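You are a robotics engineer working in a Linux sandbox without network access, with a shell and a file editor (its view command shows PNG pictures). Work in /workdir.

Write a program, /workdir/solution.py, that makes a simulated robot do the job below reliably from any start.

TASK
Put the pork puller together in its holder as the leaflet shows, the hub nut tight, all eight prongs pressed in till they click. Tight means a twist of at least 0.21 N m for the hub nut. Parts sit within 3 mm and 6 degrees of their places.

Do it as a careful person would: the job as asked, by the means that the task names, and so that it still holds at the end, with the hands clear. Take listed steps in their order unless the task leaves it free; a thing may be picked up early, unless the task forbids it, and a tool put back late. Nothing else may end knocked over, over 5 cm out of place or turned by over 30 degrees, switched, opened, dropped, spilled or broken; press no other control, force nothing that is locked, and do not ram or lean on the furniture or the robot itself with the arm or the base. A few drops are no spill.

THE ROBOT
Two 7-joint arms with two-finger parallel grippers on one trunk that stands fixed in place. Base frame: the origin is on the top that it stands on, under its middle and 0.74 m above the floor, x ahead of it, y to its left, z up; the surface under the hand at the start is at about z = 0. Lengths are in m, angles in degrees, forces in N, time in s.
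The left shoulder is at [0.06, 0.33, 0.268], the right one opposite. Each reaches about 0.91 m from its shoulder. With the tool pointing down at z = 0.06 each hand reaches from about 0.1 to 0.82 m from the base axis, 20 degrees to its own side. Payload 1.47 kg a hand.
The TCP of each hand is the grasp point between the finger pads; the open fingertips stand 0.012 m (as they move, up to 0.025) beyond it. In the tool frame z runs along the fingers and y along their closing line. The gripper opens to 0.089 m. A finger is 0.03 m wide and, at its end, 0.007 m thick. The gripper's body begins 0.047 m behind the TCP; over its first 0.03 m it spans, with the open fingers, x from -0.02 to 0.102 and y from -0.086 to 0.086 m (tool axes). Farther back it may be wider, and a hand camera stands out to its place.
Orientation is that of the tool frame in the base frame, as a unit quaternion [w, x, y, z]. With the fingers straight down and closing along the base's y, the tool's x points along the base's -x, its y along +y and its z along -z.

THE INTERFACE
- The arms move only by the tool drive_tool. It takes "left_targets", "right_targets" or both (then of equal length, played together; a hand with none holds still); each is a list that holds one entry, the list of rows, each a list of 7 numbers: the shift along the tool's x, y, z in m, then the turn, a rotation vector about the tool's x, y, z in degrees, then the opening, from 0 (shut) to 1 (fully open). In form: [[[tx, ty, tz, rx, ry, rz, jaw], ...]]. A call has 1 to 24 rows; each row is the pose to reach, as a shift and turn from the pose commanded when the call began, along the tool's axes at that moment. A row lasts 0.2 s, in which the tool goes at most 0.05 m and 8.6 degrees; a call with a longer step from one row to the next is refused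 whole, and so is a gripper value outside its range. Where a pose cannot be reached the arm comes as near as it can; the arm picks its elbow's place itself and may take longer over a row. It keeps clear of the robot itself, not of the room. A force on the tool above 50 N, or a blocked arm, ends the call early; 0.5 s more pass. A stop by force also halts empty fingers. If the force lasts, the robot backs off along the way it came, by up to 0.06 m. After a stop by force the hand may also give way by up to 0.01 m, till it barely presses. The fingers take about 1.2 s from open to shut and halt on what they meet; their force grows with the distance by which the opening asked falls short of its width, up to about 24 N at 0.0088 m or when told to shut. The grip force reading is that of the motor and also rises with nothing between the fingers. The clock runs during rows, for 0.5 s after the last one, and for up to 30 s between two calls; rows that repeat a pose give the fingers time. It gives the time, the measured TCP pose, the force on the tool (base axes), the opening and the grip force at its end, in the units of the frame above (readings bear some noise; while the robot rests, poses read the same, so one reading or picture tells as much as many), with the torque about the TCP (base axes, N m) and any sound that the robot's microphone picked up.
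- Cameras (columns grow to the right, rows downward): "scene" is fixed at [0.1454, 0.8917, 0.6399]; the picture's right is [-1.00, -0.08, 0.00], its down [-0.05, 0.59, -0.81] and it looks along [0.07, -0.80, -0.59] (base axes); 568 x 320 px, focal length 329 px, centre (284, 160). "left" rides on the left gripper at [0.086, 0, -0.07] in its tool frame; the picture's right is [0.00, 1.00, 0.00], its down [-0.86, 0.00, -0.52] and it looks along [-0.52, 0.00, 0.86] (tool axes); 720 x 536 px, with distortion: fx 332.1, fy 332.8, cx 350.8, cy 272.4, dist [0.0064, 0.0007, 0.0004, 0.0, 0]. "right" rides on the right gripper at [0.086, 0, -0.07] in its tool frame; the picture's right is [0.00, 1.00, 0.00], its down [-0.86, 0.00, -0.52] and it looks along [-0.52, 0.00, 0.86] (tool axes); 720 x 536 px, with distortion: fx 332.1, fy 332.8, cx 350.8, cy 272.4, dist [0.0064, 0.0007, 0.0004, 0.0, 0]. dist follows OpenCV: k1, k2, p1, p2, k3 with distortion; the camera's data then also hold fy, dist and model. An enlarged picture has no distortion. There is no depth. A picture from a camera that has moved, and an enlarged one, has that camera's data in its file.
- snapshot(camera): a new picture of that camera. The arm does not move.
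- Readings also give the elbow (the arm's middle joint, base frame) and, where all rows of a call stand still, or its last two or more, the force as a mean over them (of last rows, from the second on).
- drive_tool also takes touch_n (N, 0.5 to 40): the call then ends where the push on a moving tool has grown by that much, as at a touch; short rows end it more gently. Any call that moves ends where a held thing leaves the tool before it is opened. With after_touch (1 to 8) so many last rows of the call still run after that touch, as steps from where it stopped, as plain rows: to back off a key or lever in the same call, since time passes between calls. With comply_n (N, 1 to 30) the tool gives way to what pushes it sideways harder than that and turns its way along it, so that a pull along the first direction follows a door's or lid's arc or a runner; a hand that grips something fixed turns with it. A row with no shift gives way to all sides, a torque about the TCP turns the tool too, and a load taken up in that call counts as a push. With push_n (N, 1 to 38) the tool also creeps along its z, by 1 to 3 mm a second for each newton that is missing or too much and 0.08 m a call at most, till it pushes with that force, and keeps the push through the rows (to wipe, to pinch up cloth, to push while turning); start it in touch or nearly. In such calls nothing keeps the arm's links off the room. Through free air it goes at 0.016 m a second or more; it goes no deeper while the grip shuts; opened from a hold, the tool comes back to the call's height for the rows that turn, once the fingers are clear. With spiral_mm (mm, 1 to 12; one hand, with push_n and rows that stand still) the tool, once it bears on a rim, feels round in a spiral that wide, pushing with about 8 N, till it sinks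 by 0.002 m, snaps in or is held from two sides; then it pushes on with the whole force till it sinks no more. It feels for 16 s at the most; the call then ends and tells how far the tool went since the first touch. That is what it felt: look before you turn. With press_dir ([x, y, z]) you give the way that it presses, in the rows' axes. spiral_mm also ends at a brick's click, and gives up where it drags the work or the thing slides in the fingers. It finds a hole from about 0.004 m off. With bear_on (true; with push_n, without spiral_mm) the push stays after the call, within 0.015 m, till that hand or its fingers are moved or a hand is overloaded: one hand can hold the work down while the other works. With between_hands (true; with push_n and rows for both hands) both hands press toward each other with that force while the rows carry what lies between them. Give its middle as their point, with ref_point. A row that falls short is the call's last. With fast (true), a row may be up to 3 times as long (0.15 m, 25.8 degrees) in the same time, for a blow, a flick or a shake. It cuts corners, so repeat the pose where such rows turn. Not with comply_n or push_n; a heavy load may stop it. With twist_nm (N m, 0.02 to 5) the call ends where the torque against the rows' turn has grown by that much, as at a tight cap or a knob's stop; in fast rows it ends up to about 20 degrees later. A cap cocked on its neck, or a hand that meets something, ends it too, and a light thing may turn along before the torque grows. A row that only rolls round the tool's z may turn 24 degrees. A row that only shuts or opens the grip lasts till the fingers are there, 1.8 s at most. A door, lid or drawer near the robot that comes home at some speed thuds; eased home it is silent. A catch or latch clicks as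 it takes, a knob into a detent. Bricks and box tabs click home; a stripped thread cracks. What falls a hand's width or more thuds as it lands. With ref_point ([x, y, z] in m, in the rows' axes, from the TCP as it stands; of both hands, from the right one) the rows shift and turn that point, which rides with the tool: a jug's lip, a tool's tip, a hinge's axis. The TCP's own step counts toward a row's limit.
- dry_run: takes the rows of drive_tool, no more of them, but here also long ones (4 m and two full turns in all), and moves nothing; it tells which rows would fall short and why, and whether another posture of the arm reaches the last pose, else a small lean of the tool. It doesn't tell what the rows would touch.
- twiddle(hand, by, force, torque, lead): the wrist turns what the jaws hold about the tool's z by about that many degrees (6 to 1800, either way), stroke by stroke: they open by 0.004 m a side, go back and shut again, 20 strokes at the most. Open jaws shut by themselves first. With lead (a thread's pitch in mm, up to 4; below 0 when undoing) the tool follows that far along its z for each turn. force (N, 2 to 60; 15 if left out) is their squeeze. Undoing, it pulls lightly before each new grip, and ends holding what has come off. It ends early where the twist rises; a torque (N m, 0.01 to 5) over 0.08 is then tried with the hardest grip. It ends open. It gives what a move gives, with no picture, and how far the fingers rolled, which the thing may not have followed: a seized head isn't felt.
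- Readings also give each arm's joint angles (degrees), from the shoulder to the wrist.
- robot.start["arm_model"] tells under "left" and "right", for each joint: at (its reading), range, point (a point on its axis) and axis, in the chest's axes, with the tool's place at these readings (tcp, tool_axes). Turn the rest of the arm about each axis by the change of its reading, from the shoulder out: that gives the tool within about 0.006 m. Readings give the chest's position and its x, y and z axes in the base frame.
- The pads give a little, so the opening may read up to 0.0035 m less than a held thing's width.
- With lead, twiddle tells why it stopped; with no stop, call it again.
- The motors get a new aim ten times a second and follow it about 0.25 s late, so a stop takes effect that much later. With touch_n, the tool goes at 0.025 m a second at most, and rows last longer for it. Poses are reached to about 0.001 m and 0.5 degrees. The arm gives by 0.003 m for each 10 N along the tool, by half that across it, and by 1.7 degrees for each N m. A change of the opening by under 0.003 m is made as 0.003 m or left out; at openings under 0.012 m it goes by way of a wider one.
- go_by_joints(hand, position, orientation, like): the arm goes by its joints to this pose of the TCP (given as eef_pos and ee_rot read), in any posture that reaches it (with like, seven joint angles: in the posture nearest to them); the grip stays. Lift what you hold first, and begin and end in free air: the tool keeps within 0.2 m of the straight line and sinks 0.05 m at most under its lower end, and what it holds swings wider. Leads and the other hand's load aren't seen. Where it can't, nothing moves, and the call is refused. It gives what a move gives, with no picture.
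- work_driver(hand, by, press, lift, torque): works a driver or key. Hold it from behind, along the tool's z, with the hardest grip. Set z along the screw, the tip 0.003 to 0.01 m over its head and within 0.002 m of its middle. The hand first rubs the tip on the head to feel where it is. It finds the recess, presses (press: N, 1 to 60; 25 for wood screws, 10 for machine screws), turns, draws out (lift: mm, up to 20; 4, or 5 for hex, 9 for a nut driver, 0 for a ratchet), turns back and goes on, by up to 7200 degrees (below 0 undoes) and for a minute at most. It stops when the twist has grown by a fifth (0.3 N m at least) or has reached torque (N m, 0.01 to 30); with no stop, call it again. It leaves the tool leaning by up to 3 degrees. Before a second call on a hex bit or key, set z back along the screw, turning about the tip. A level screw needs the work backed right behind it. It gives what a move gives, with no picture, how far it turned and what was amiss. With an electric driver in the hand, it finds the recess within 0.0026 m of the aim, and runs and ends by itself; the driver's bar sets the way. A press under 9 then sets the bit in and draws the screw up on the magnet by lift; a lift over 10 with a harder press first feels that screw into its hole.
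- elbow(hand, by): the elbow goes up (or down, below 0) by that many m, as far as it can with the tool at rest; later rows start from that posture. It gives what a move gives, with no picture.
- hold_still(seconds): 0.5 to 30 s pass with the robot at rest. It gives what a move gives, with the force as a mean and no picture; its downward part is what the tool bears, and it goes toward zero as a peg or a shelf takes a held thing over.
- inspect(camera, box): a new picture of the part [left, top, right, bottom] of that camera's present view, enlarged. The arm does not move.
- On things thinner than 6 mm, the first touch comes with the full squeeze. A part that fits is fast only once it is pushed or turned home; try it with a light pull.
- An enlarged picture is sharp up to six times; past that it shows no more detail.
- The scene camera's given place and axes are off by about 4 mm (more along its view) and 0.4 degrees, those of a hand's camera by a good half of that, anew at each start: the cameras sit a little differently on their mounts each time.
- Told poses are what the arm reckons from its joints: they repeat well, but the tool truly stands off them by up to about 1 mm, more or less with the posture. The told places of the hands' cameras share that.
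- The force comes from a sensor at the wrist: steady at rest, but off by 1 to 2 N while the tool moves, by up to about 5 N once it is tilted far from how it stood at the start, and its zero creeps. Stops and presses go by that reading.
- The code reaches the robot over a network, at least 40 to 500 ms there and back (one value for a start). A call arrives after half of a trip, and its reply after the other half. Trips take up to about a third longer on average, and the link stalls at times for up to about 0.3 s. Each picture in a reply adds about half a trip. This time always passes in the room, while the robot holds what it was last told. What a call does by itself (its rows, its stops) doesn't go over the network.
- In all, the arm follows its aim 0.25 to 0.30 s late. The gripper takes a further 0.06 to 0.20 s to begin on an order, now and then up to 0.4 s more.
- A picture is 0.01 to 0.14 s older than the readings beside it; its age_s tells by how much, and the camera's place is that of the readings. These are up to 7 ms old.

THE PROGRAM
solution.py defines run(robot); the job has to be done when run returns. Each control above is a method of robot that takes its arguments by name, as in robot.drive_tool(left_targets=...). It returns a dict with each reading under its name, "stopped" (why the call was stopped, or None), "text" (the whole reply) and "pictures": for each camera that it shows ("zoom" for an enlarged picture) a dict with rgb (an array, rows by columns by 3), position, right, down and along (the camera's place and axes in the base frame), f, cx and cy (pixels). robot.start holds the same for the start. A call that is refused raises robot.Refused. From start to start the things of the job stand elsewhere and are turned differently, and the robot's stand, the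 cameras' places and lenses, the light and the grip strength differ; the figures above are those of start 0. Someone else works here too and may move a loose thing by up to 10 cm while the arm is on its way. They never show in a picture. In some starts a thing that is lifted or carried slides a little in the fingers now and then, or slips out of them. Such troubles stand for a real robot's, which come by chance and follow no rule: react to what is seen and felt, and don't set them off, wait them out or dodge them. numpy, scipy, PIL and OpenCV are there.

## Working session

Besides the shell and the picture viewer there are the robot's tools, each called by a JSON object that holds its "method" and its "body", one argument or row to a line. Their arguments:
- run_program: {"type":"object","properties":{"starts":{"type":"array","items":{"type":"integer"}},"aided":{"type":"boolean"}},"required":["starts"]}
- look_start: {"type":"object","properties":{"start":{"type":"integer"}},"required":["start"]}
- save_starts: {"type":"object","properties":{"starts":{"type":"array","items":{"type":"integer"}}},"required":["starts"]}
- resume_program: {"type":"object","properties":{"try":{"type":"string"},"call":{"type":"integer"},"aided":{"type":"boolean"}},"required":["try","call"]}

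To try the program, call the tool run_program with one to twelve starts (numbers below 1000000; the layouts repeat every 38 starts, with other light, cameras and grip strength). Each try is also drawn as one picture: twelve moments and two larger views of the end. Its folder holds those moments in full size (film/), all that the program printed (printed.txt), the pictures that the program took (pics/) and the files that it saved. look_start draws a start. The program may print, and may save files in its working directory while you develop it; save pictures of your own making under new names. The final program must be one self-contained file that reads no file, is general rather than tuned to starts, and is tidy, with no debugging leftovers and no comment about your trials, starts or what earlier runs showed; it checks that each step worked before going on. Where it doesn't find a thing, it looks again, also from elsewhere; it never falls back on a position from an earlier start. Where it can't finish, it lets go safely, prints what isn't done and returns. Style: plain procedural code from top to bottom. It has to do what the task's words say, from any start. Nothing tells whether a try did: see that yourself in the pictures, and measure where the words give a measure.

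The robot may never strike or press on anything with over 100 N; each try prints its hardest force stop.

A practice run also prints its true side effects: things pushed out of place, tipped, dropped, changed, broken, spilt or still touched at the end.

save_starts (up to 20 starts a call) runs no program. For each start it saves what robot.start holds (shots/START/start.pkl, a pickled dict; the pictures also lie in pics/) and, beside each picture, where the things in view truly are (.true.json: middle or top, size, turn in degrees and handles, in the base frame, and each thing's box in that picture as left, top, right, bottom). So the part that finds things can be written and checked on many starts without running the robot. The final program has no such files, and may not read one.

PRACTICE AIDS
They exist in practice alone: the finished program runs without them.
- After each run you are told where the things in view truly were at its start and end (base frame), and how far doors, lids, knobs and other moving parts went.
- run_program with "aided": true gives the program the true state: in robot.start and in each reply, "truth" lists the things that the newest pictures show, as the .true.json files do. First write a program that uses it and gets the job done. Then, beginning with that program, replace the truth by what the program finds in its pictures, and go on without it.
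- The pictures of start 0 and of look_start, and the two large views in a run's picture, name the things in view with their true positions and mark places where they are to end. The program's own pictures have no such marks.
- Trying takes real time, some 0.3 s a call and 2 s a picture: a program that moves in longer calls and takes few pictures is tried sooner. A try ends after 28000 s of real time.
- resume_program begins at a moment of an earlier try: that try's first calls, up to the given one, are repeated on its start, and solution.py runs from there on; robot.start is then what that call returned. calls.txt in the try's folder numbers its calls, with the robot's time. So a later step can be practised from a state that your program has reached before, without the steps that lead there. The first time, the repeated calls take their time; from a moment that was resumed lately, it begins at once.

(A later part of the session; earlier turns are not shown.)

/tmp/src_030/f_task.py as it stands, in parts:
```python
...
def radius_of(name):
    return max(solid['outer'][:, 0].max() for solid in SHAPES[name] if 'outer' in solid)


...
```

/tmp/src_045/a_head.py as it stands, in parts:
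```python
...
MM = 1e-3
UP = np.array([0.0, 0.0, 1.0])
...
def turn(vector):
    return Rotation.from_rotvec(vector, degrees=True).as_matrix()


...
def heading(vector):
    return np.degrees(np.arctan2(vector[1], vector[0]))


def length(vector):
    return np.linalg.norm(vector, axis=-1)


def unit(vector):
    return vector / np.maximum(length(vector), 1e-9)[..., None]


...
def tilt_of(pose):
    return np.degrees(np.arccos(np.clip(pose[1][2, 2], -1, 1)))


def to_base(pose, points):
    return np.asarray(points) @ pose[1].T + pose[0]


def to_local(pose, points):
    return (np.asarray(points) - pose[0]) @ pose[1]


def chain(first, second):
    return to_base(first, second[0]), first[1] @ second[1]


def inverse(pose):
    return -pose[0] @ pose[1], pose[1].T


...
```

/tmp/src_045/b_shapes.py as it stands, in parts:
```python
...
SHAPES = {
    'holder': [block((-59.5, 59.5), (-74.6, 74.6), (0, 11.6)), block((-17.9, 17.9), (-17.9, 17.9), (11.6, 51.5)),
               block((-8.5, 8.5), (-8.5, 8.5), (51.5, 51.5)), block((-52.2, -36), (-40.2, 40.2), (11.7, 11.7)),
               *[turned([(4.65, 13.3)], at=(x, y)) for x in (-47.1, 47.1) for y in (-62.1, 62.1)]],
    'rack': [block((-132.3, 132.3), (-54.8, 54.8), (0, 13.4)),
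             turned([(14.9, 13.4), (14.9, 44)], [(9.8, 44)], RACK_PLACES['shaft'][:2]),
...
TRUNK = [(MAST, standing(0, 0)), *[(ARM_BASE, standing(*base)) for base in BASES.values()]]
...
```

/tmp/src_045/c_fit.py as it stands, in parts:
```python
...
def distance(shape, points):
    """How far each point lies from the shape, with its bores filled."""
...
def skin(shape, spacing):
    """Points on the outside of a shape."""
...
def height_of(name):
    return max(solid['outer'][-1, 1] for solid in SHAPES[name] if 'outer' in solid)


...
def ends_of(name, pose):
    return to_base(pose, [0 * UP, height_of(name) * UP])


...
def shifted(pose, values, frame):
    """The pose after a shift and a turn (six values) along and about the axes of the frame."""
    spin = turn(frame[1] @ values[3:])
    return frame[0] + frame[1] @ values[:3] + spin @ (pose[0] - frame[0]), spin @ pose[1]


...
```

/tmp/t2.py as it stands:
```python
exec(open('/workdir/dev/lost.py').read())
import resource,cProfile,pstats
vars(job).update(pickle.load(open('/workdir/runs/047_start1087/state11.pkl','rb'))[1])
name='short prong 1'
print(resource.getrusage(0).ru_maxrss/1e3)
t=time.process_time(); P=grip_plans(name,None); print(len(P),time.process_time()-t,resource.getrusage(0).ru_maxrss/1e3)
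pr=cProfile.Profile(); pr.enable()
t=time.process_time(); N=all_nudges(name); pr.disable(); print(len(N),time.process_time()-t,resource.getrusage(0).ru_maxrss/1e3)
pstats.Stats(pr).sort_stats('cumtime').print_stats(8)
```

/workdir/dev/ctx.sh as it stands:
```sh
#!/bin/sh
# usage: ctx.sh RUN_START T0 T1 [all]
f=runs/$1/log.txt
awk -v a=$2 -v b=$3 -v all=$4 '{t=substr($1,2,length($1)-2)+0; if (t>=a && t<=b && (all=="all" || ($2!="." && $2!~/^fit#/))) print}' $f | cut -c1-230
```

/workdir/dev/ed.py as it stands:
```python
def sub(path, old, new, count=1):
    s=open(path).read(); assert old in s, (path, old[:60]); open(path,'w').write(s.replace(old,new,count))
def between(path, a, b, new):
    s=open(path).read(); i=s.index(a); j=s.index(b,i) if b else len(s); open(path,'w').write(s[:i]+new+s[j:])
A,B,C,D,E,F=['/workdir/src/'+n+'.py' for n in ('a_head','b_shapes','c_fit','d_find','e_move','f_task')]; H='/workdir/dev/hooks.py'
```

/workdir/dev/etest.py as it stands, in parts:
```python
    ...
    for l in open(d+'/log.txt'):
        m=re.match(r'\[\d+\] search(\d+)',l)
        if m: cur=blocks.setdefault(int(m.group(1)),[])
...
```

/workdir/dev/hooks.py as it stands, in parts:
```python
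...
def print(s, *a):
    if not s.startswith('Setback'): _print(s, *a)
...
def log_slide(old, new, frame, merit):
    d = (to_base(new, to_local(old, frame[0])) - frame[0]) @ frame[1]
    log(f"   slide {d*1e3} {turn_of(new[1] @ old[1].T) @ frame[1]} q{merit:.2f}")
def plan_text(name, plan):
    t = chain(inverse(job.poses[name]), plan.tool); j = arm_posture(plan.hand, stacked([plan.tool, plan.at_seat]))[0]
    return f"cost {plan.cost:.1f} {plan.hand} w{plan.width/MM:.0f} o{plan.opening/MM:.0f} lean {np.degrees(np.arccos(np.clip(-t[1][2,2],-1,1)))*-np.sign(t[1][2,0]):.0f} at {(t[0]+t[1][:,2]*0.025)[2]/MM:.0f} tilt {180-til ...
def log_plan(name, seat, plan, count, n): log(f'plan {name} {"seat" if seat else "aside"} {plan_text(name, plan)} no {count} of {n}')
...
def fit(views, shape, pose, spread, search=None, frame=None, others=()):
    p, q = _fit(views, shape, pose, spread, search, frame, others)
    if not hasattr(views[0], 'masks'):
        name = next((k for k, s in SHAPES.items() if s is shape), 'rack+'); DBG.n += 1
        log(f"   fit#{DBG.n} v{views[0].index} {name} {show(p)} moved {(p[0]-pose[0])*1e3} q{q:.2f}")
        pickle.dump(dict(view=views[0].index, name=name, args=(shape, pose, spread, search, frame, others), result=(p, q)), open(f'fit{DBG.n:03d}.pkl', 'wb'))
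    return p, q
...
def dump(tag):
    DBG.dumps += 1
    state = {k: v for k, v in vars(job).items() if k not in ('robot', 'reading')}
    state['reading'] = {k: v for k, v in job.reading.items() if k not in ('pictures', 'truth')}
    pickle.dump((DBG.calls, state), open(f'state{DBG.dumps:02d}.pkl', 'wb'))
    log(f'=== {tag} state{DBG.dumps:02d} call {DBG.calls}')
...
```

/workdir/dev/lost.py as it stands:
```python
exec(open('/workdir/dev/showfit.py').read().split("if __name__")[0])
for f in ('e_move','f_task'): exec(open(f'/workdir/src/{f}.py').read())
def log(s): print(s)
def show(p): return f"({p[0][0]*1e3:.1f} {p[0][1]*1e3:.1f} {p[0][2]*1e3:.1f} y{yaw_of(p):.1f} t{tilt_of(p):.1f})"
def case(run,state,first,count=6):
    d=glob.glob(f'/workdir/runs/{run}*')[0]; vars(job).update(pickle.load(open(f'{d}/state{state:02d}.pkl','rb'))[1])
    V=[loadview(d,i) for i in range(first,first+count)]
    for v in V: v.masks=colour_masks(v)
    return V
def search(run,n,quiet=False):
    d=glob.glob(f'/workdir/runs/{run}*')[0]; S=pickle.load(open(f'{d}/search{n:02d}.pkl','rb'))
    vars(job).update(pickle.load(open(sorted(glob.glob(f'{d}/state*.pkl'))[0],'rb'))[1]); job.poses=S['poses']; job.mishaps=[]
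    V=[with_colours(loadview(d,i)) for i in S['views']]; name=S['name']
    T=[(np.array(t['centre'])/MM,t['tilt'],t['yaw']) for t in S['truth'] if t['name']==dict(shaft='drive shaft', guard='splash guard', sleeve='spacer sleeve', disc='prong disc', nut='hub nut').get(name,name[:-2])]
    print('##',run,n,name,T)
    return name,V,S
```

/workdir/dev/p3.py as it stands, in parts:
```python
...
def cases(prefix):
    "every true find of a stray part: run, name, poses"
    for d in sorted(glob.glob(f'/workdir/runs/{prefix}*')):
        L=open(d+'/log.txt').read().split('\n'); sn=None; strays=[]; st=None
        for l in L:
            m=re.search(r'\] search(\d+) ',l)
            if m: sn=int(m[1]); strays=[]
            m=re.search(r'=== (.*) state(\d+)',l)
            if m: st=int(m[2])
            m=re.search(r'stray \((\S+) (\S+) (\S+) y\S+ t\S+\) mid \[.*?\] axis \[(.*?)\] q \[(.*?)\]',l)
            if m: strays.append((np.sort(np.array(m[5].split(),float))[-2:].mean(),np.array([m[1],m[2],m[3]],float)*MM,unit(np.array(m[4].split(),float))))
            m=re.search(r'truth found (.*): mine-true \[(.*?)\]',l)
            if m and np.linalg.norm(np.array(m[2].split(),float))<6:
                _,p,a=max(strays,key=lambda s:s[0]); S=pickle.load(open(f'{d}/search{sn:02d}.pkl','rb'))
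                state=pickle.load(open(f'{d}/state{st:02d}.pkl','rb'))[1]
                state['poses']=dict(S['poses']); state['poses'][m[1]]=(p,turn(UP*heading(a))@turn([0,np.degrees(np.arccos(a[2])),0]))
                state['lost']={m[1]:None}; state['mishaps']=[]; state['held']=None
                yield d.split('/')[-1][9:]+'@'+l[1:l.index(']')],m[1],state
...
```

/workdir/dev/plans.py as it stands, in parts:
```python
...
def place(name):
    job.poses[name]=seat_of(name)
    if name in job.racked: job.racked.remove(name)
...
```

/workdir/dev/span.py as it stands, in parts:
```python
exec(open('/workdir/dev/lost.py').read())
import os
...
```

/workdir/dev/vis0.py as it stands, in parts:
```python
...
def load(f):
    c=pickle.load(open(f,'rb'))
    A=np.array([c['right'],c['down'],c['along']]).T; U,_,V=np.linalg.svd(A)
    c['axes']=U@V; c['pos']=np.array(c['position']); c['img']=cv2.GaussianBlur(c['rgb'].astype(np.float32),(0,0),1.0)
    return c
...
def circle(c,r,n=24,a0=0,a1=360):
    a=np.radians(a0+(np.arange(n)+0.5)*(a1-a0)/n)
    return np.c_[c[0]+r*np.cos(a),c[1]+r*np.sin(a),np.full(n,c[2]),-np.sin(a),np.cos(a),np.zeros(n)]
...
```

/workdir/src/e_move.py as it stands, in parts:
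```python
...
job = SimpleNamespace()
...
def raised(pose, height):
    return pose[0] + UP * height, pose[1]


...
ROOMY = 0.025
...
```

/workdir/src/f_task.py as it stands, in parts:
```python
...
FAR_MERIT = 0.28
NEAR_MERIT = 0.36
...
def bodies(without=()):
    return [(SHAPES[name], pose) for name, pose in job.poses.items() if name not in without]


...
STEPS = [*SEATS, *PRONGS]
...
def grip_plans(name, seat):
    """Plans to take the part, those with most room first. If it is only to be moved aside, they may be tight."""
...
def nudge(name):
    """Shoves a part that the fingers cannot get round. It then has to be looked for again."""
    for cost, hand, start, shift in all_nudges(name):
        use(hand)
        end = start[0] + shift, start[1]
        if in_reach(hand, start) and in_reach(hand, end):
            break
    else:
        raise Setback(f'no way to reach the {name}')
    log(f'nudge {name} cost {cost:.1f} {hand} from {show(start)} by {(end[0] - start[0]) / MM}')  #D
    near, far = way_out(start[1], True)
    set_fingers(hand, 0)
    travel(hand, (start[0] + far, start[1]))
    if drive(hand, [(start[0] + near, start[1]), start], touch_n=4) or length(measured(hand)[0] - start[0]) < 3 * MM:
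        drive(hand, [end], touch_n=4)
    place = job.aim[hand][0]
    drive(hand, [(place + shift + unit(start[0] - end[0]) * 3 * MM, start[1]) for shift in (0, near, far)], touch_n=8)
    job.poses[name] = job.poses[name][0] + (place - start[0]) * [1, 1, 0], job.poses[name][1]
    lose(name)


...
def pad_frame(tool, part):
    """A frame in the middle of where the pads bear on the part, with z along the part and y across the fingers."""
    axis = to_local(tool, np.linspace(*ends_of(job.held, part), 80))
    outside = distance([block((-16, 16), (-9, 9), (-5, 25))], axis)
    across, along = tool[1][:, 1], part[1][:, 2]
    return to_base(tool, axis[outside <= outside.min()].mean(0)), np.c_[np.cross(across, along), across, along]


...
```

```bash
cd /workdir; for s in 1064 1065 1078 1099 1095; do echo "-- $s"; grep "nudge\|no plan\|search.*truth\|DROP" runs/047_start$s/log.txt | sed 's/round .* truth/truth/; s/array//g' | awk '/nudge/{print prev; print prevplan; print} /search/{prev=$0} /no plan/{prevplan=$0}' | cut -c1-150; done; sh dev/ctx.sh 047_start1067 95 150 all | grep -v "lead " | cut -c1-170 | awk '!/fit#/ || NR%6==0' | head -30
```

```text
-- 1064
[886] search06 short prong 4 truth [(([ 274., -294.,   20.]), 90, -154.0)]
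[886] no plan of 0
[886] nudge short prong 4 cost 7.5 right from (243.4 -246.0 50.5 y-15.0 t170.0) by [ 13.25 -26.91   0.  ]
[956] search08 short prong 4 truth [(([ 274., -294.,   20.]), 90, -154.0)]
[956] no plan of 0
[986] nudge short prong 4 cost 8.4 left from (243.5 -246.3 50.9 y-15.0 t170.0) by [ 13.18 -26.95   0.  ]
[1048] search10 short prong 4 truth [(([ 275., -294.,   20.]), 90, -154.0)]
[1048] no plan of 0
[1048] nudge short prong 4 cost 11.9 right from (249.3 -246.9 44.1 y180.0 t170.0) by [ 13.27 -26.9    0.  ]
[1152] search14 short prong 4 truth [(([ 280., -306.,   20.]), 90, -145.0)]
[1152] no plan of 0
[1152] nudge short prong 4 cost -2.5 right from (324.5 -344.5 39.1 y-75.0 t142.0) by [-17.39  24.45   0.  ]
[1223] search16 short prong 4 truth [(([ 276., -295.,   20.]), 90, -158.0)]
[1223] no plan of 0
[1253] nudge short prong 4 cost 32.0 left from (247.9 -244.9 45.9 y-0.0 t170.0) by [ 11.15 -27.85   0.  ]
[1319] search18 short prong 4 truth [(([ 276., -295.,   20.]), 90, -157.0)]
[1319] no plan of 0
[1319] nudge short prong 4 cost 15.6 right from (251.5 -255.1 46.2 y180.0 t170.0) by [ 11.5  -27.71   0.  ]
[1394] search20 short prong 4 truth [(([ 275., -295.,   20.]), 90, -157.0)]
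[1394] no plan of 0
[1394] nudge short prong 4 cost 37.1 right from (247.1 -244.9 50.8 y-0.0 t170.0) by [ 11.41 -27.75   0.  ]
-- 1065
[493] search02 short prong 1 truth [(([168., -83.,  20.]), 90, 18.0)]
[493] no plan of 0
[524] nudge short prong 1 cost 10.8 left from (149.0 -42.9 45.1 y-15.0 t170.0) by [  9.15 -28.57   0.  ]
[583] search04 short prong 1 truth [(([173., -97.,  20.]), 90, 20.0)]
[583] no plan of 0
[583] nudge short prong 1 cost 8.4 right from (148.3 -47.4 46.7 y-15.0 t170.0) by [ 10.28 -28.18   0.  ]
[666] search06 short prong 1 truth [(([ 175., -106.,   20.]), 90, 16.0)]
[666] no plan of 0
[666] nudge short prong 1 cost 12.7 left from (153.4 -56.1 44.8 y-150.0 t170.0) by [  8.43 -28.79   0.  ]
-- 1078
[1155] search10 long prong 1 truth [(([363., 204.,   6.]), 90, 14.0)]
[1155] no plan of 0
[1155] nudge long prong 1 cost 10.8 left from (345.1 170.4 30.7 y-90.0 t149.0) by [29.07  7.4   0.  ]
[1240] search12 long prong 1 truth [(([378., 208.,   6.]), 90, 19.0)]
[1240] no plan of 0
[1240] nudge long prong 1 cost 46.1 left from (349.8 199.5 28.8 y180.0 t135.0) by [28.34  9.84  0.  ]
-- 1099
[1236] search16 long prong 3 truth [(([  83., -246.,    6.]), 90, -148.0)]
[1236] no plan of 0
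[1236] nudge long prong 3 cost 57.4 right from (59.3 -183.4 30.1 y45.0 t135.0) by [ 15.67 -25.58   0.  ]
[1303] search18 long prong 3 truth [(([  87., -251.,    6.]), 90, -145.0)]
[1303] no plan of 0
[1303] nudge long prong 3 cost 28.4 right from (66.1 -191.9 25.3 y105.0 t142.0) by [ 16.9  -24.79   0.  ]
-- 1095
[1342] search16 long prong 3 truth [(([269.,  99.,   6.]), 90, -9.0)]
[1342] no plan of 0
[1342] nudge long prong 3 cost -2.5 left from (288.1 158.5 34.8 y-60.0 t135.0) by [ -7.94 -49.36   0.  ]
[1419] search18 long prong 3 truth [(([265.,  84.,   6.]), 90, -5.0)]
[1419] no plan of 0
[1419] nudge long prong 3 cost -2.5 left from (275.4 146.8 36.9 y-120.0 t142.0) by [ -2.57 -29.89   0.  ]
[1496] search20 long prong 3 truth [(([265.,  84.,   6.]), 90, -5.0)]
[1496] no plan of 0
[1534] nudge long prong 3 cost 8.2 left from (273.0 20.3 26.9 y-90.0 t158.0) by [ 2.64 29.88  0.  ]
[1586] search22 long prong 3 truth [(([268., 105.,   6.]), 90, -6.0)]
[1597] no plan of 4
[1597] nudge long prong 3 cost 1.8 right from (284.6 151.3 34.8 y-30.0 t135.0) by [ -7.86 -69.56   0.  ]
[1685] search24 long prong 3 truth [(([261.,  66.,   6.]), 90, -5.0)]
[1685] no plan of 0
[1685] nudge long prong 3 cost 1.2 right from (262.1 0.9 30.1 y150.0 t158.0) by [ 2.86 29.86  0.  ]
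[95]       . l n3 (271.1 149.4 110.1 y-150.3 t179.7) err [ 0.1 -0.1  0.1] [-0.17  0.19  0.2 ] F[-0.2  0.1  0.1] o88.7 J[  26  -28   15  164   10   44 -117] 
[95] travel left to [0.27 0.15 0.11] top 0.110 slack 5.0
[100]       . l n15 (271.2 149.7 109.6 y-40.6 t179.8) err [ 0.2  0.2 -0.4] [-0.15 -0.07 -0.06] F[-0.2  0.   0. ] o88.7 J[  5 -33  38 163  27  47 -21] 
[102] travel left to [0.27 0.15 0.11] top 0.110 slack 5.0
[107]       . l n15 (270.8 149.3 110.2 y69.4 t179.8) err [-0.2 -0.2  0.2] [-0.03 -0.16 -0.07] F[-0.1  0.1 -0.1] o88.7 J[  4 -34  39 163  29  48  88] 
[108] travel left to [0.27 0.15 0.22] top 0.220 slack 5.0
[111]       . l n3 (270.6 149.4 220.2 y79.4 t179.7) err [-0.4 -0.1  0.2] [ 0.06 -0.25 -0.  ] F[ 0.   0.1 -0.2] o88.7 J[ 20 -41  17 151  11  68 109] 
[111] calibrate left [-0.26  3.9  -2.73] [0.14 0.12 0.08] (271.9 149.9 0.0 y0.1 t0.0) rms 0.90
[111] === shaft state01 call 61
[111] plan shaft seat cost 1.5 left w12 o36 lean -0 at 96 tilt 0 no 0 of 391
[117] travel left to [0.4  0.01 0.2 ] top 0.225 slack 2.0
[123]       . l n24 (391.8 11.9 224.3 y-89.7 t179.7) err [ 0.43 -0.28 -0.68] [-0.24  0.09  0.02] F[-0.1  0.1  0.1] o35.5 J[ 41  -1   1 119   0  62 -46] 
[124]       . l n2 (396.8 5.8 204.9 y-97.1 t179.5) err [ 0.47 -0.13 -0.08] [ 0.34  0.3  -0.  ] F[-0.1  0.   0.2] o35.5 J[ 41   1   2 119   0  59 -53] 
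[124]    fit#11 v17 rack+ (354.3 -91.3 0.0 y-112.2 t0.0) moved [-3.54 -2.2   0.  ] q0.61
[126]       . l n1 (392.5 4.4 204.6 y-97.1 t179.9) err [-0.55  0.78 -0.38] [-0.09 -0.08  0.08] F[0.  0.2 0. ] o35.5 J[ 42   0   2 120   0  59 -52] 
[127]       . l n1 (393.7 3.4 204.7 y-97.1 t179.8) err [ 0.65 -0.22 -0.28] [-0.17 -0.15  0.08] F[-0.2  0.1  0. ] o35.5 J[ 41   0   2 120   0  59 -52] 
[128]       . l n1 (393.6 3.4 204.6 y-97.1 t179.9) err [ 0.55 -0.22 -0.38] [-0.09 -0.08  0.08] F[-0.1  0.1  0.2] o35.5 J[ 41   0   2 120   0  59 -52] 
[129]       . l n1 (393.5 3.6 205.1 y-97.3 t179.9) err [ 0.45 -0.02  0.12] [ 0.09  0.08 -0.09] F[0.2 0.1 0.1] o35.5 J[ 41   0   2 119   0  59 -52] 
[133]       . l n3 (392.3 4.3 135.4 y-97.3 t179.9) err [-0.75  0.68  0.42] [ 0.09  0.08 -0.09] F[-0.1  0.   0.1] o35.5 J[ 41   6   2 125   0  48 -52] 
[135]       . l n1 (392.3 4.3 135.7 y-97.3 t179.9) err [-0.69  0.47  0.72] [0.09 0.08 0.03] F[-0.1  0.   0.1] o35.5 J[ 41   6   2 125   0  48 -52] 
[136]       . l n1 (393.2 3.4 134.5 y-97.3 t179.9) err [ 0.21 -0.43 -0.48] [0.09 0.08 0.03] F[0.  0.  0.1] o35.5 J[ 41   6   2 125   0  48 -52] 
[138]    truth gripped shaft: mine-true [ 0.87 -0.16  0.  ] yaw -112.3/-113.0 tilt 0.0/0
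[140]       . l n2 (393.4 3.7 174.7 y-97.3 t179.9) err [ 0.35  0.08 -0.28] [ 0.09  0.08 -0.09] F[-0.2  0.2 -0.7] o12.1 J[ 41   3   3 122   0  54 -52] 
[142]       . l n1 (392.2 3.4 205.0 y-97.3 t179.8) err [-0.85 -0.22  0.02] [ 0.16 -0.01 -0.09] F[-0.2 -0.1 -1.8] o12.1 J[ 41   0   3 119   0  59 -52] 
[142]    fit#19 v19 shaft (403.5 84.5 120.0 y-119.1 t47.8) moved [ 0.53 -0.87 -1.12] q0.47
[142]    fit#25 v19 shaft (396.0 25.5 86.3 y-112.6 t11.6) moved [ 0.51 -1.18 -0.6 ] q0.22
[142]    fit#31 v19 shaft (388.8 -38.2 90.4 y-113.4 t22.1) moved [ 1.95  2.58 -3.45] q0.16
[142]    slide [-0.37 -0.54 -0.65] [ -0.04 -47.67  -0.23] q0.47
[142] travel left to [0.26 0.15 0.2 ] top 0.205 slack 5.0
[149]       . l n17 (263.2 147.1 198.5 y15.6 t132.5) err [-0.24  0.01 -0.73] [0.03 0.16 0.23] F[-0.3  0.  -1.4] o11.6 J[ 37 -57  41 171 -16  50  90] 
```

```bash
cd /workdir; grep "fit#\(9\|1[0-9]\|2[0-9]\|3[0-4]\) " runs/047_start1067/log.txt | cut -c1-130; python3 dev/showfit.py 047_start1067:14 047_start1067:19 047_start1067:35
```

```text
[108]    fit#9 v15 holder (272.2 151.6 -4.1 y0.1 t0.1) moved [ 1.16  2.12 -4.1 ] q0.78
[111]    fit#10 v16 holder (271.6 151.3 -4.1 y0.1 t0.0) moved [ 0.64  1.8  -4.15] q0.81
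[124]    fit#11 v17 rack+ (354.3 -91.3 0.0 y-112.2 t0.0) moved [-3.54 -2.2   0.  ] q0.61
[124]    fit#12 v17 shaft (393.1 3.7 14.0 y-112.2 t0.0) moved [ 0.03  0.07 -0.  ] q0.57
[133]    fit#13 v18 rack+ (354.1 -91.0 0.0 y-112.3 t0.0) moved [-0.25  0.28  0.  ] q0.59
[133]    fit#14 v18 shaft (393.0 3.8 13.9 y-112.3 t0.0) moved [ 0.01  0.01 -0.06] q0.54
[142]    fit#15 v19 shaft (393.6 4.0 84.8 y-112.3 t0.4) moved [0.98 0.12 0.43] q0.25
[142]    fit#16 v19 shaft (393.7 5.1 78.1 y-112.3 t0.9) moved [ 1.11  1.26 -0.31] q0.25
[142]    fit#17 v19 shaft (392.3 -1.8 58.4 y-112.3 t2.3) moved [-0.3  -5.68 -6.04] q0.31
[142]    fit#18 v19 shaft (392.5 2.6 45.7 y-112.3 t0.4) moved [-0.11 -1.3  -4.73] q0.45
[142]    fit#19 v19 shaft (403.5 84.5 120.0 y-119.1 t47.8) moved [ 0.53 -0.87 -1.12] q0.47
[142]    fit#20 v19 shaft (401.9 74.5 110.7 y-116.8 t40.6) moved [-0.08 -2.75 -2.19] q0.20
[142]    fit#21 v19 shaft (401.4 70.2 106.9 y-116.0 t37.3) moved [0.57 1.9  1.26] q0.19
[142]    fit#22 v19 shaft (399.7 59.9 100.3 y-114.7 t30.9) moved [0.07 1.21 0.96] q0.20
[142]    fit#23 v19 shaft (397.8 42.7 94.3 y-113.4 t21.1) moved [-0.51 -5.72  0.24] q0.17
[142]    fit#24 v19 shaft (397.2 37.9 90.3 y-113.1 t18.3) moved [0.27 0.14 0.44] q0.18
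[142]    fit#25 v19 shaft (396.0 25.5 86.3 y-112.6 t11.6) moved [ 0.51 -1.18 -0.6 ] q0.22
[142]    fit#26 v19 shaft (394.7 15.0 85.2 y-112.4 t6.0) moved [ 0.61 -0.3   0.17] q0.24
[142]    fit#27 v19 shaft (393.8 5.8 85.1 y-112.3 t1.0) moved [1.23 1.91 0.74] q0.25
[142]    fit#28 v19 shaft (391.9 -8.0 85.6 y-112.4 t6.3) moved [ 0.79 -0.44  0.65] q0.25
[142]    fit#29 v19 shaft (390.2 -17.3 85.8 y-112.6 t11.1) moved [ 0.57  1.68 -1.  ] q0.22
[142]    fit#30 v19 shaft (388.3 -28.1 89.6 y-113.0 t17.1) moved [ 0.01  1.94 -0.12] q0.18
[142]    fit#31 v19 shaft (388.8 -38.2 90.4 y-113.4 t22.1) moved [ 1.95  2.58 -3.45] q0.16
[142]    fit#32 v19 shaft (386.2 -51.4 99.1 y-114.5 t29.9) moved [ 0.65 -0.37 -0.06] q0.14
[142]    fit#33 v19 shaft (384.4 -62.6 107.0 y-115.8 t36.9) moved [ 0.05 -1.95  1.55] q0.12
[142]    fit#34 v19 shaft (385.2 -71.5 112.2 y-117.3 t42.5) moved [ 1.98 -1.96 -0.52] q0.14
```

View /workdir/dev/m0.png

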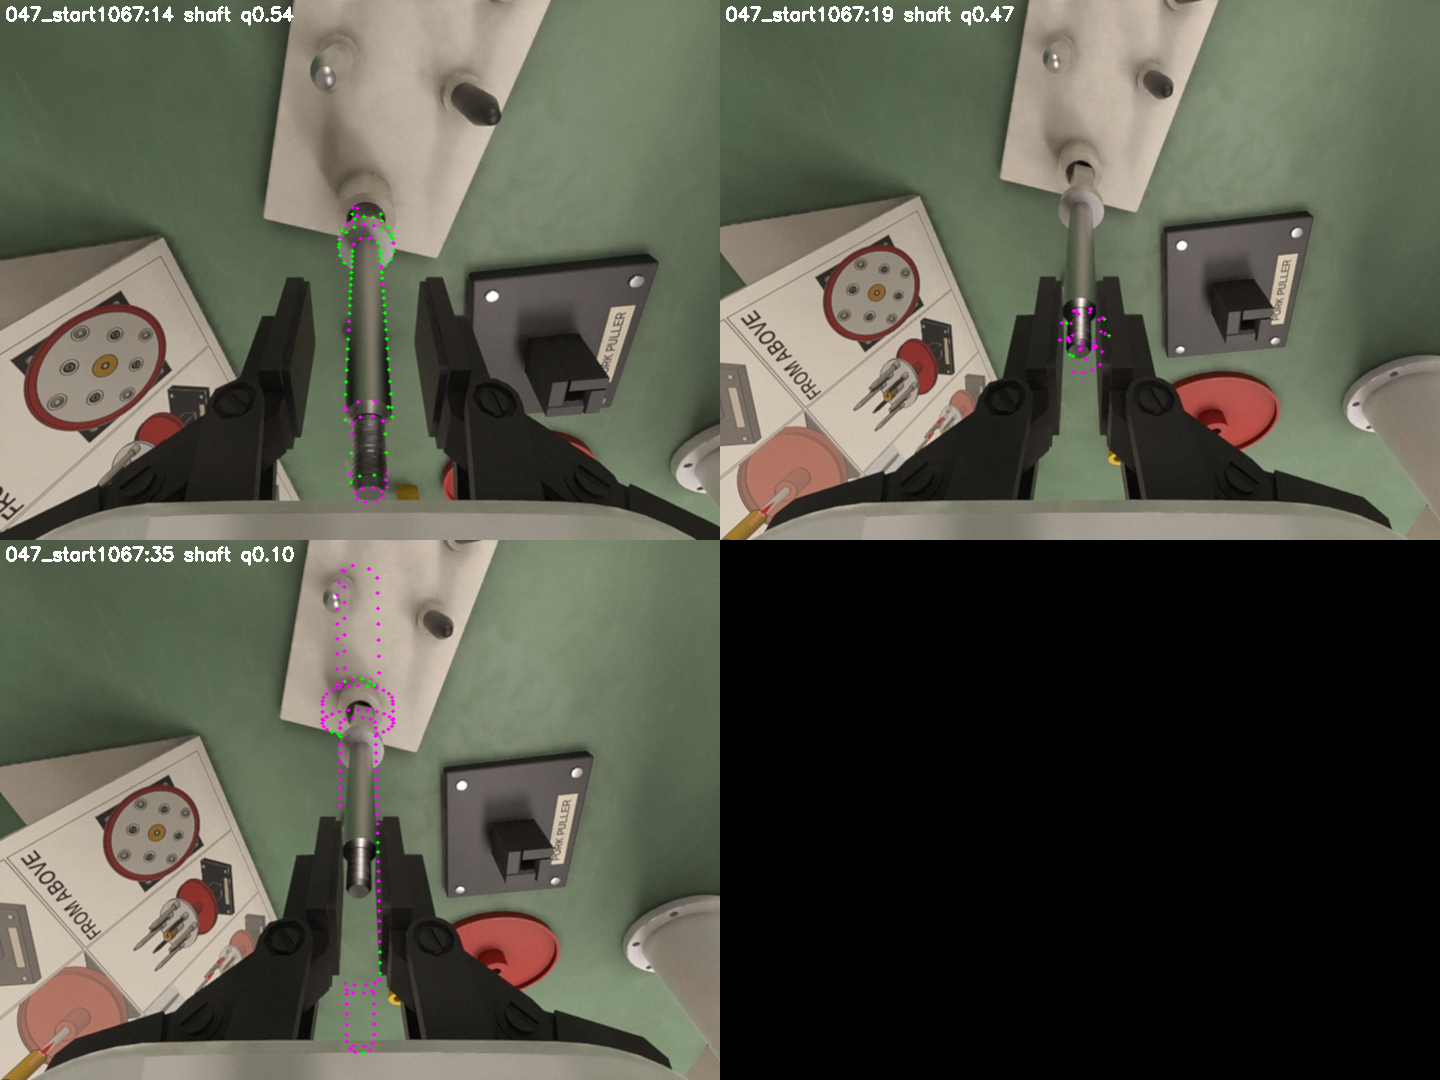

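```bash
cd /workdir; python3 - <<'E'
exec(open('dev/ed.py').read())
between(F,"    tries = [(raised(part, -slide * MM), [0.4","    log_slide(part",'''    slides = [(raised(part, -slide * MM), [0.4, 0.8, 3, 0.5, 2, twist], [0, 1.5, 8, 0, 8, twist]) for slide in (6, 20, 34)]
    swings = [(shifted(part, np.array([0, 0, 0, 0, swing, 0]), pads), [1.5, 0.8, 3, 0.5, 3, twist], [0, 1.5, 5, 0, 3, twist])
              for swing in range(-48, 49, 6)]
    for tries in (slides, swings):
        other, other_merit = max((fit([view], SHAPES[name], start, spread, search, (pads[0], pad_frame(tool, start)[1]), bodies())
                                  for start, spread, search in tries), key=merit_of)
        if other_merit > max(merit + 0.08, NEAR_MERIT):
            pose, merit = other, other_merit
        if merit > FAR_MERIT and not lay:
            break
''')
E
sed -n '/^def spot_held/,/^def spot_square/p' src/f_task.py
cat > dev/hard.py <<'E'
exec(open('/workdir/dev/lost.py').read())
import re,os
def hard_cases(prefixes=('044','046','047')):
    out=[]
    for p in prefixes:
      for f in sorted(glob.glob(f'/workdir/runs/{p}*/log.txt')):
        L=open(f).read().split('\n'); d=os.path.dirname(f); last=None
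        for i,l in enumerate(L):
            if 'DROP' in l: last=None
            if '] nudge' in l or 'no way to reach' in l:
                k=max(k for k in range(i) if re.search(r'\] search\d+',L[k])); n=int(re.search(r'search(\d+)',L[k]).group(1))
                if n==last: continue
                first=last is None; last=n
                S=pickle.load(open(f'{d}/search{n:02d}.pkl','rb')); best=(0,None)
                for x in L[k:i]:
                    m=re.search(r'stray \((\S+) (\S+) (\S+) .*mid \[(.*?)\] axis \[(.*?)\] q \[(.*?)\]',x)
                    if m:
                        q=np.sort(np.array(m.group(6).split(),float))[-2:].mean()
                        foot=np.array(m.group(1,2,3),float)*MM; ax=unit(np.array(m.group(4).split(),float)*MM-foot)
                        if q>best[0]: best=(q,(foot,turn(UP*heading(ax))@turn([0,np.degrees(np.arccos(ax[2])),0])))
                st=max(k for k in range(i) if '] ===' in L[k]); st=int(re.search(r'state(\d+)',L[st]).group(1))
                out.append(dict(run=os.path.basename(d),n=n,first=first,name=S['name'],poses={**S['poses'],S['name']:best[1]},state=st))
    return out
def enter(c):
    vars(job).update(pickle.load(open(f"/workdir/runs/{c['run']}/state{c['state']:02d}.pkl",'rb'))[1]); job.poses=dict(c['poses']); job.mishaps=[]
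    job.sides=job.poses['holder'][0][1]+np.array([-0.65,0.65]); job.lost.setdefault(c['name'],None)
def pt(name, plan):
    t = chain(inverse(job.poses[name]), plan.tool)
    return f"cost {plan.cost:.1f} {plan.hand} w{plan.width/MM:.0f} o{plan.opening/MM:.0f} lean {np.degrees(np.arccos(np.clip(-t[1][2,2],-1,1)))*-np.sign(t[1][2,0]):.0f} at {(t[0]+t[1][:,2]*0.025)[2]/MM:.0f} tilt {180-tilt_of(plan.tool):.0f}"
def plot(c,size=300,span=0.26):
    enter(c); name=c['name']; mid=ends_of(name,job.poses[name]).mean(0); im=np.full((size,size,3),255,np.uint8)
    for o,(shape,pose) in [*[(o,(SHAPES[o],p)) for o,p in job.poses.items() if o!=name],*[('t',t) for t in TRUNK],(name,(SHAPES[name],job.poses[name]))]:
        if length((pose[0]-mid)[:2])>0.45: continue
        P=to_base(pose,skin(shape,2*MM if o!='leaflet' else 6*MM)); P=P[np.argsort(P[:,2])]
        if o=='guard' and pose[0][2]>0.07 or o=='disc' and mid[2]<0.1: P=P[length(to_local(pose,P)[:,:2])>radius_of(o)-2*MM]
        for p in P:
            u,v=(np.array([mid[1]-p[1],mid[0]-p[0]])/span+0.5)*size; h=np.clip((p[2]-mid[2]+0.01)/0.08,0,1)
            cv2.circle(im,(int(u),int(v)),1,(0,0,255) if o==name else (int(230-100*h),int(230-230*h),int(230-230*h)),-1)
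    cv2.putText(im,f"{c['run'][:3]}_{c['run'][9:]}:{c['n']} z{mid[2]/MM:.0f}",(3,14),0,0.5,(0,0,0),1); return im
E
cat > /tmp/t3.py <<'E'
exec(open('/workdir/dev/hard.py').read())
C=hard_cases(); pickle.dump(C,open('/tmp/hard.pkl','wb'))
print([(c['run'][9:],c['n'],c['first']) for c in C])
ims=[plot(c) for c in C]; ims+=[0*ims[0]]*(-len(ims)%6)
cv2.imwrite('/workdir/dev/m0.png',np.vstack([np.hstack(ims[k:k+6]) for k in range(0,len(ims),6)]))
E
python3 /tmp/t3.py
```

```text
def spot_held(hand, view):
    """Measures how the held part now sits in the fingers. It may have slid down or swung, unless held by its ends."""
    name, tool = job.held, measured(hand)
    if abs(job.grip[1][1, 2]) > 0.7:
        return
    part, twist = chain(tool, job.grip), 3 * (name == 'disc')
    pads, lay = pad_frame(tool, part), tilt_of(job.origin) > 30
    pose, merit = fit([view], SHAPES[name], part, [1.2, 0.8, 1.2, 0.5, 1, twist], [2, 1.5, 2, 0, 2, twist], pads, bodies())
    slides = [(raised(part, -slide * MM), [0.4, 0.8, 3, 0.5, 2, twist], [0, 1.5, 8, 0, 8, twist]) for slide in (6, 20, 34)]
    swings = [(shifted(part, np.array([0, 0, 0, 0, swing, 0]), pads), [1.5, 0.8, 3, 0.5, 3, twist], [0, 1.5, 5, 0, 3, twist])
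              for swing in range(-48, 49, 6)]
    for tries in (slides, swings):
        other, other_merit = max((fit([view], SHAPES[name], start, spread, search, (pads[0], pad_frame(tool, start)[1]), bodies())
                                  for start, spread, search in tries), key=merit_of)
        if other_merit > max(merit + 0.08, NEAR_MERIT):
            pose, merit = other, other_merit
        if merit > FAR_MERIT and not lay:
            break
    log_slide(part, pose, pads, merit)  #D
    if merit > FAR_MERIT:
        job.grip = chain(inverse(tool), pose)


def spot_square(hand, view):
[('268', 32, True), ('268', 34, False), ('290', 6, True), ('296', 6, True), ('300', 8, True), ('300', 16, True), ('1033', 6, True), ('1033', 8, False), ('1064', 6, True), ('1064', 8, False), ('1064', 10, False), ('1064', 14, False), ('1064', 16, False), ('1064', 18, False), ('1064', 20, False), ('1065', 2, True), ('1065', 4, False), ('1065', 6, False), ('1065', 8, False), ('1078', 10, True), ('1078', 12, False), ('1078', 15, False), ('1087', 2, True), ('1087', 4, False), ('1089', 4, True), ('1095', 16, True), ('1095', 18, False), ('1095', 20, False), ('1095', 22, False), ('1095', 24, False), ('1099', 16, True), ('1099', 18, False), ('1099', 20, False)]
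```

View /workdir/dev/m0.png

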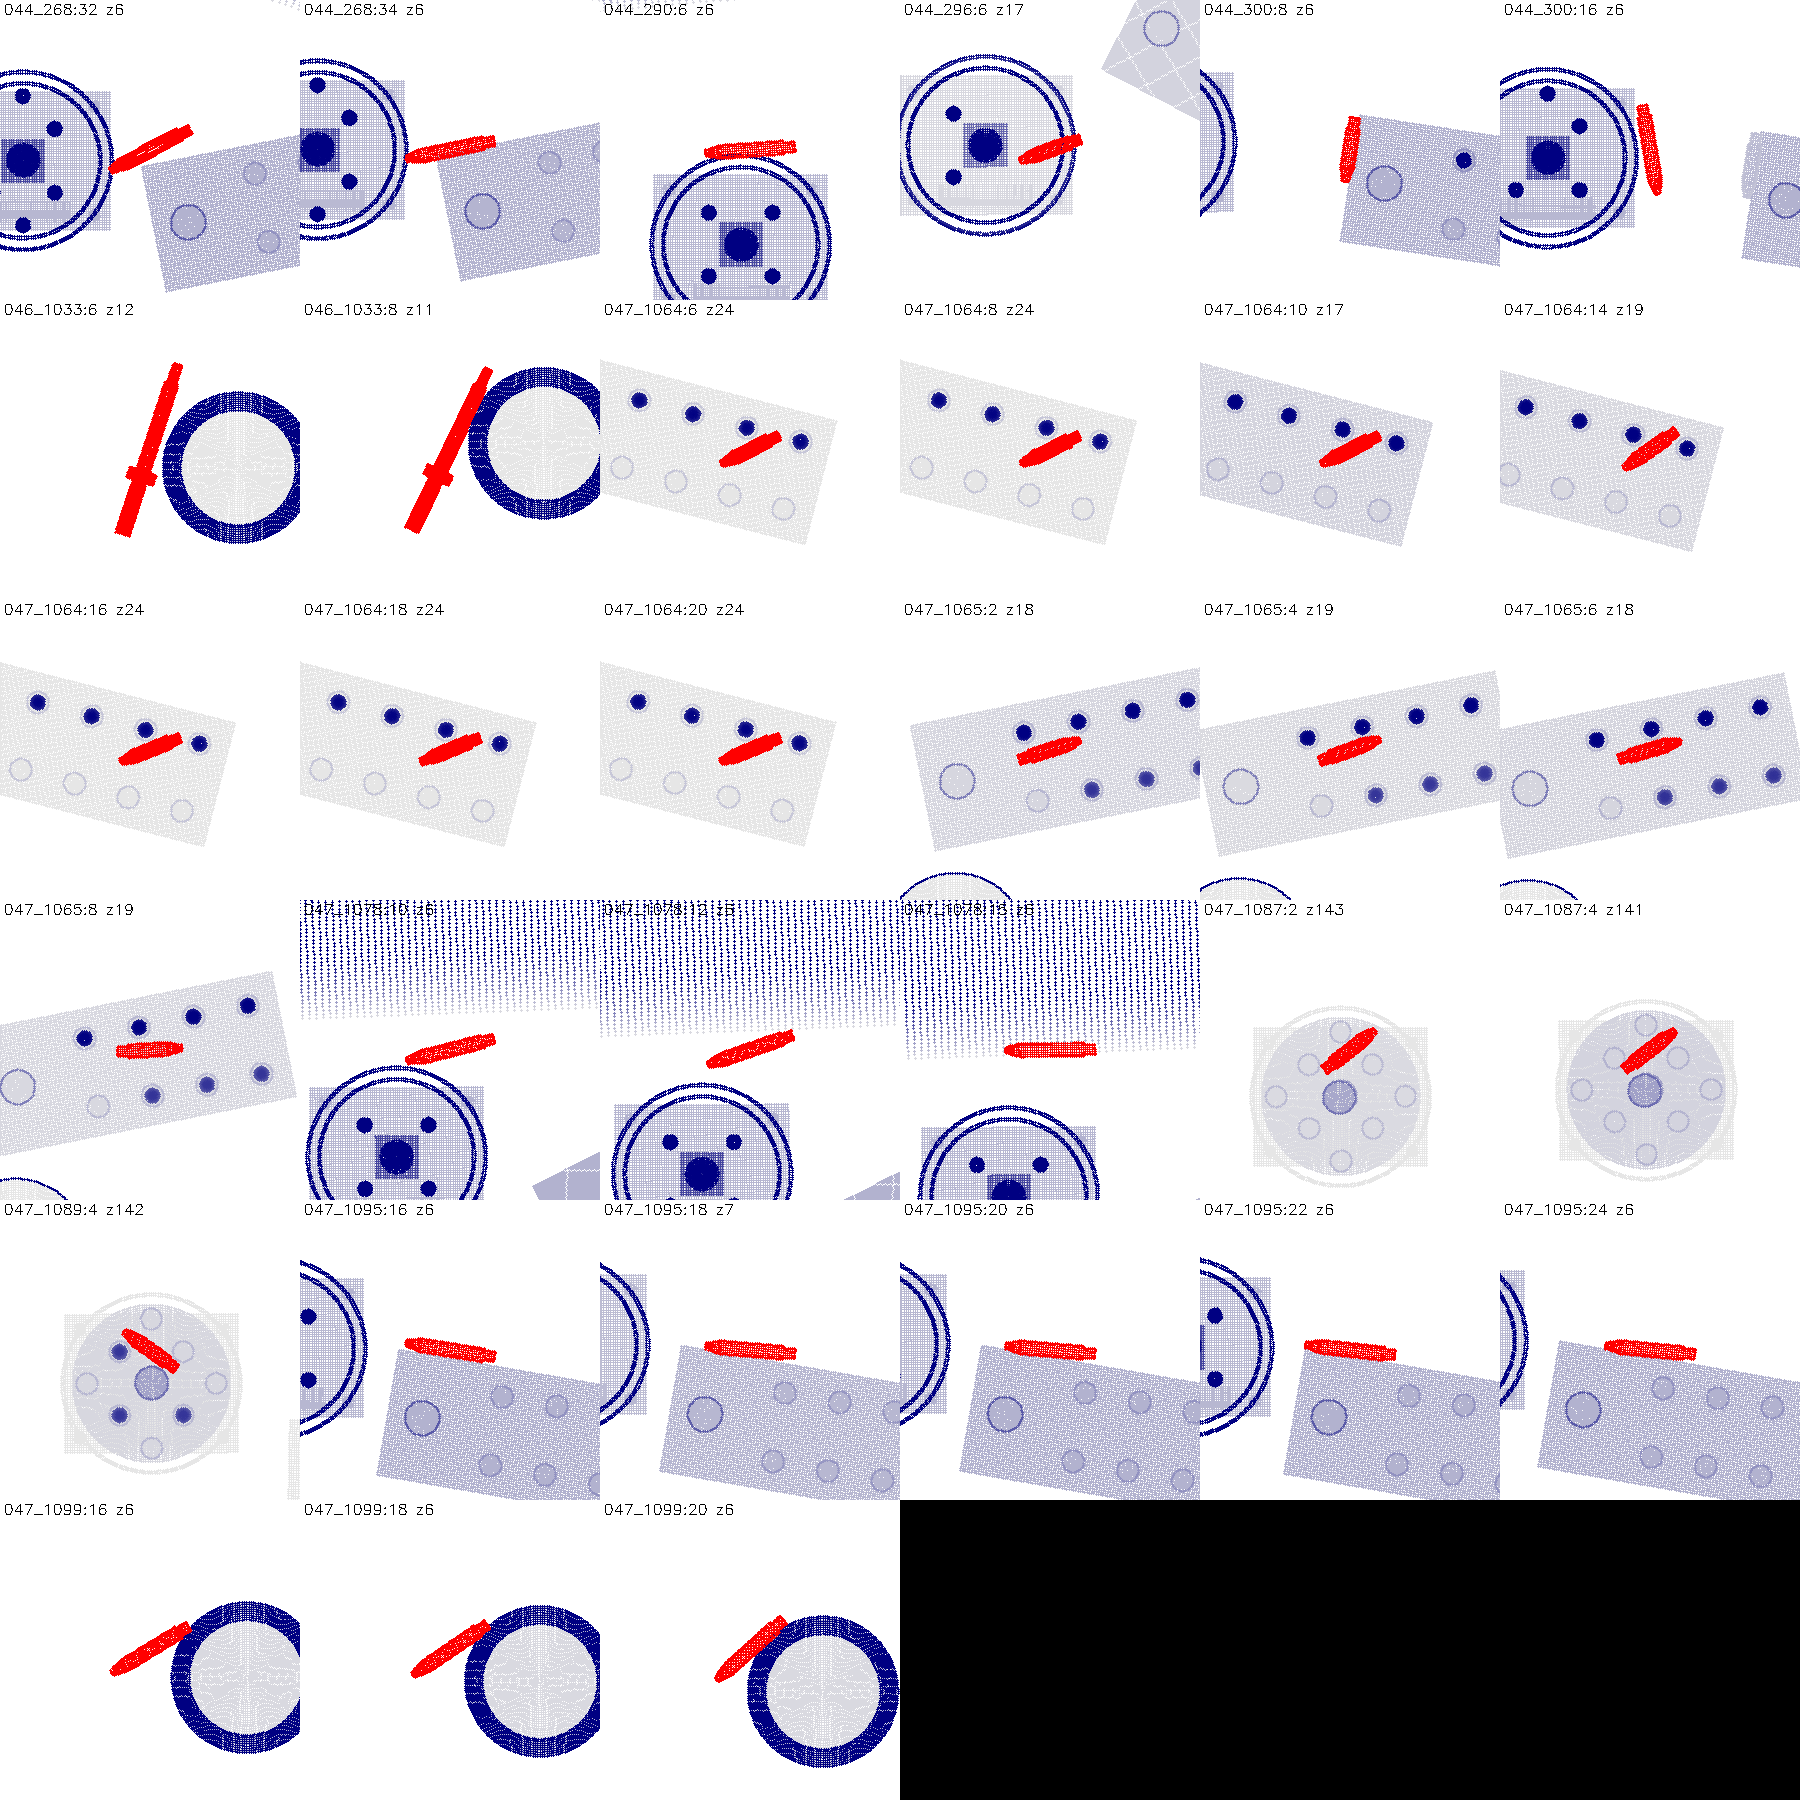

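```bash
cd /workdir; python3 - <<'E'
exec(open('dev/ed.py').read())
between(E,"    for row, (shape, place, least) in zip(gaps, things):","    return gaps.T",'''    for row, (shape, place, least) in zip(gaps, things):
        places, axes = to_local(place, poses[0])[:, None], poses[1].transpose(0, 2, 1) @ place[1]
        close = np.flatnonzero(distance(shape, places[:, 0]) < length(points).max() + ROOMY + least)
        for near in np.array_split(close, len(close) // 150 + 1):
            rough = distance(shape, middles @ axes[near] + places[near]) - least
            k, cluster = np.nonzero(rough - sizes < np.minimum((rough + sizes).min(1, keepdims=True), ROOMY))
            np.minimum.at(row, near[k], distance(shape, clusters[cluster] @ axes[near[k]] + places[near[k]]).min(1) - least)
''')
E
python3 /tmp/t2.py | head -3
cat > /tmp/t4.py <<'E'
exec(open('/workdir/dev/hard.py').read())
C=pickle.load(open('/tmp/hard.pkl','rb'))
half=int(sys.argv[1])
pick=[c for c in C if c['first'] or (c['run'][9:],c['n']) in (('1065',8),('1087',4),('1095',20),('1078',12))]
for c in pick[half::2]:
    enter(c); name=c['name']; p=job.poses[name]
    mid=ends_of(name,p).mean(0)
    if 0.015<mid[2]<0.03 and '296' not in c['run']: p=(p[0]+UP*(0.0194-mid[2]),p[1])
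    job.poses[name]=p; out=f"{c['run'][9:]}:{c['n']} base {len(grip_plans(name,None))}"
    loose=sorted([o for o in job.poses if o in STEPS and o!=name and o not in job.placed and length(job.poses[o][0]-mid)<0.13],key=lambda o:length(job.poses[o][0]-mid))
    real=dict(job.poses)
    for k,o in enumerate(loose):
        del job.poses[o]; P=grip_plans(name,None)
        if P: out+=f' | without {k+1}: {pt(name,P[0])}'; break
    job.poses=real; best=[]
    for yaw in (15,-15,30,-30):
        for s in (0.15,0.45,0.75):
            piv=to_base(p,UP*height_of(name)*s); job.poses[name]=shifted(p,np.array([0,0,0,0,0,yaw]),(piv,np.eye(3)))
            P=[q for q in grip_plans(name,None) if length((to_base(q.tool,0.022*UP)-piv)[:2])<0.016]
            if P: best.append((P[0].cost+abs(yaw),f'yaw {yaw} at {s} {pt(name,P[0])}'))
    print(out,'|',min(best)[1] if best else '-',len(best),flush=True)
E
(python3 /tmp/t4.py 0 > /tmp/o0 2>&1 &  python3 /tmp/t4.py 1 > /tmp/o1 2>&1; wait); cat /tmp/o0 /tmp/o1 | sort
```

```text
100.712
0 1.8860995319999998 111.972
0 30.16448764 202.824
1033:6 base 6 | yaw -15 at 0.45 cost 42.6 right w12 o19 lean 106 at 72 tilt 32 8
1064:6 base 0 | without 2: cost 47.0 right w12 o19 lean 120 at 55 tilt 32 | - 0
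1065:2 base 0 | without 2: cost 42.6 right w12 o32 lean 120 at 41 tilt 31 | - 0
1065:8 base 0 | without 2: cost 69.1 right w12 o19 lean 120 at 48 tilt 29 | - 0
1078:10 base 2 | yaw -15 at 0.45 cost 51.5 left w12 o19 lean 120 at 21 tilt 30 4
1078:12 base 0 | yaw -30 at 0.45 cost 63.4 left w12 o19 lean 120 at 21 tilt 30 1
1087:2 base 0 | - 0
1087:4 base 0 | - 0
1089:4 base 0 | - 0
1095:16 base 0 | - 0
1095:20 base 0 | - 0
1099:16 base 0 | yaw 30 at 0.75 cost 18.0 right w12 o32 lean -45 at 47 tilt 45 5
268:32 base 2 | yaw 15 at 0.45 cost 43.6 right w12 o19 lean 120 at 21 tilt 30 5
290:6 base 0 | yaw 30 at 0.45 cost 38.9 right w12 o32 lean 135 at 25 tilt 45 5
296:6 base 1 | yaw -15 at 0.15 cost 58.6 right w12 o32 lean -135 at 10 tilt 45 6
300:16 base 0 | yaw -30 at 0.45 cost 69.0 right w12 o19 lean 120 at 21 tilt 30 1
300:8 base 0 | - 0
```

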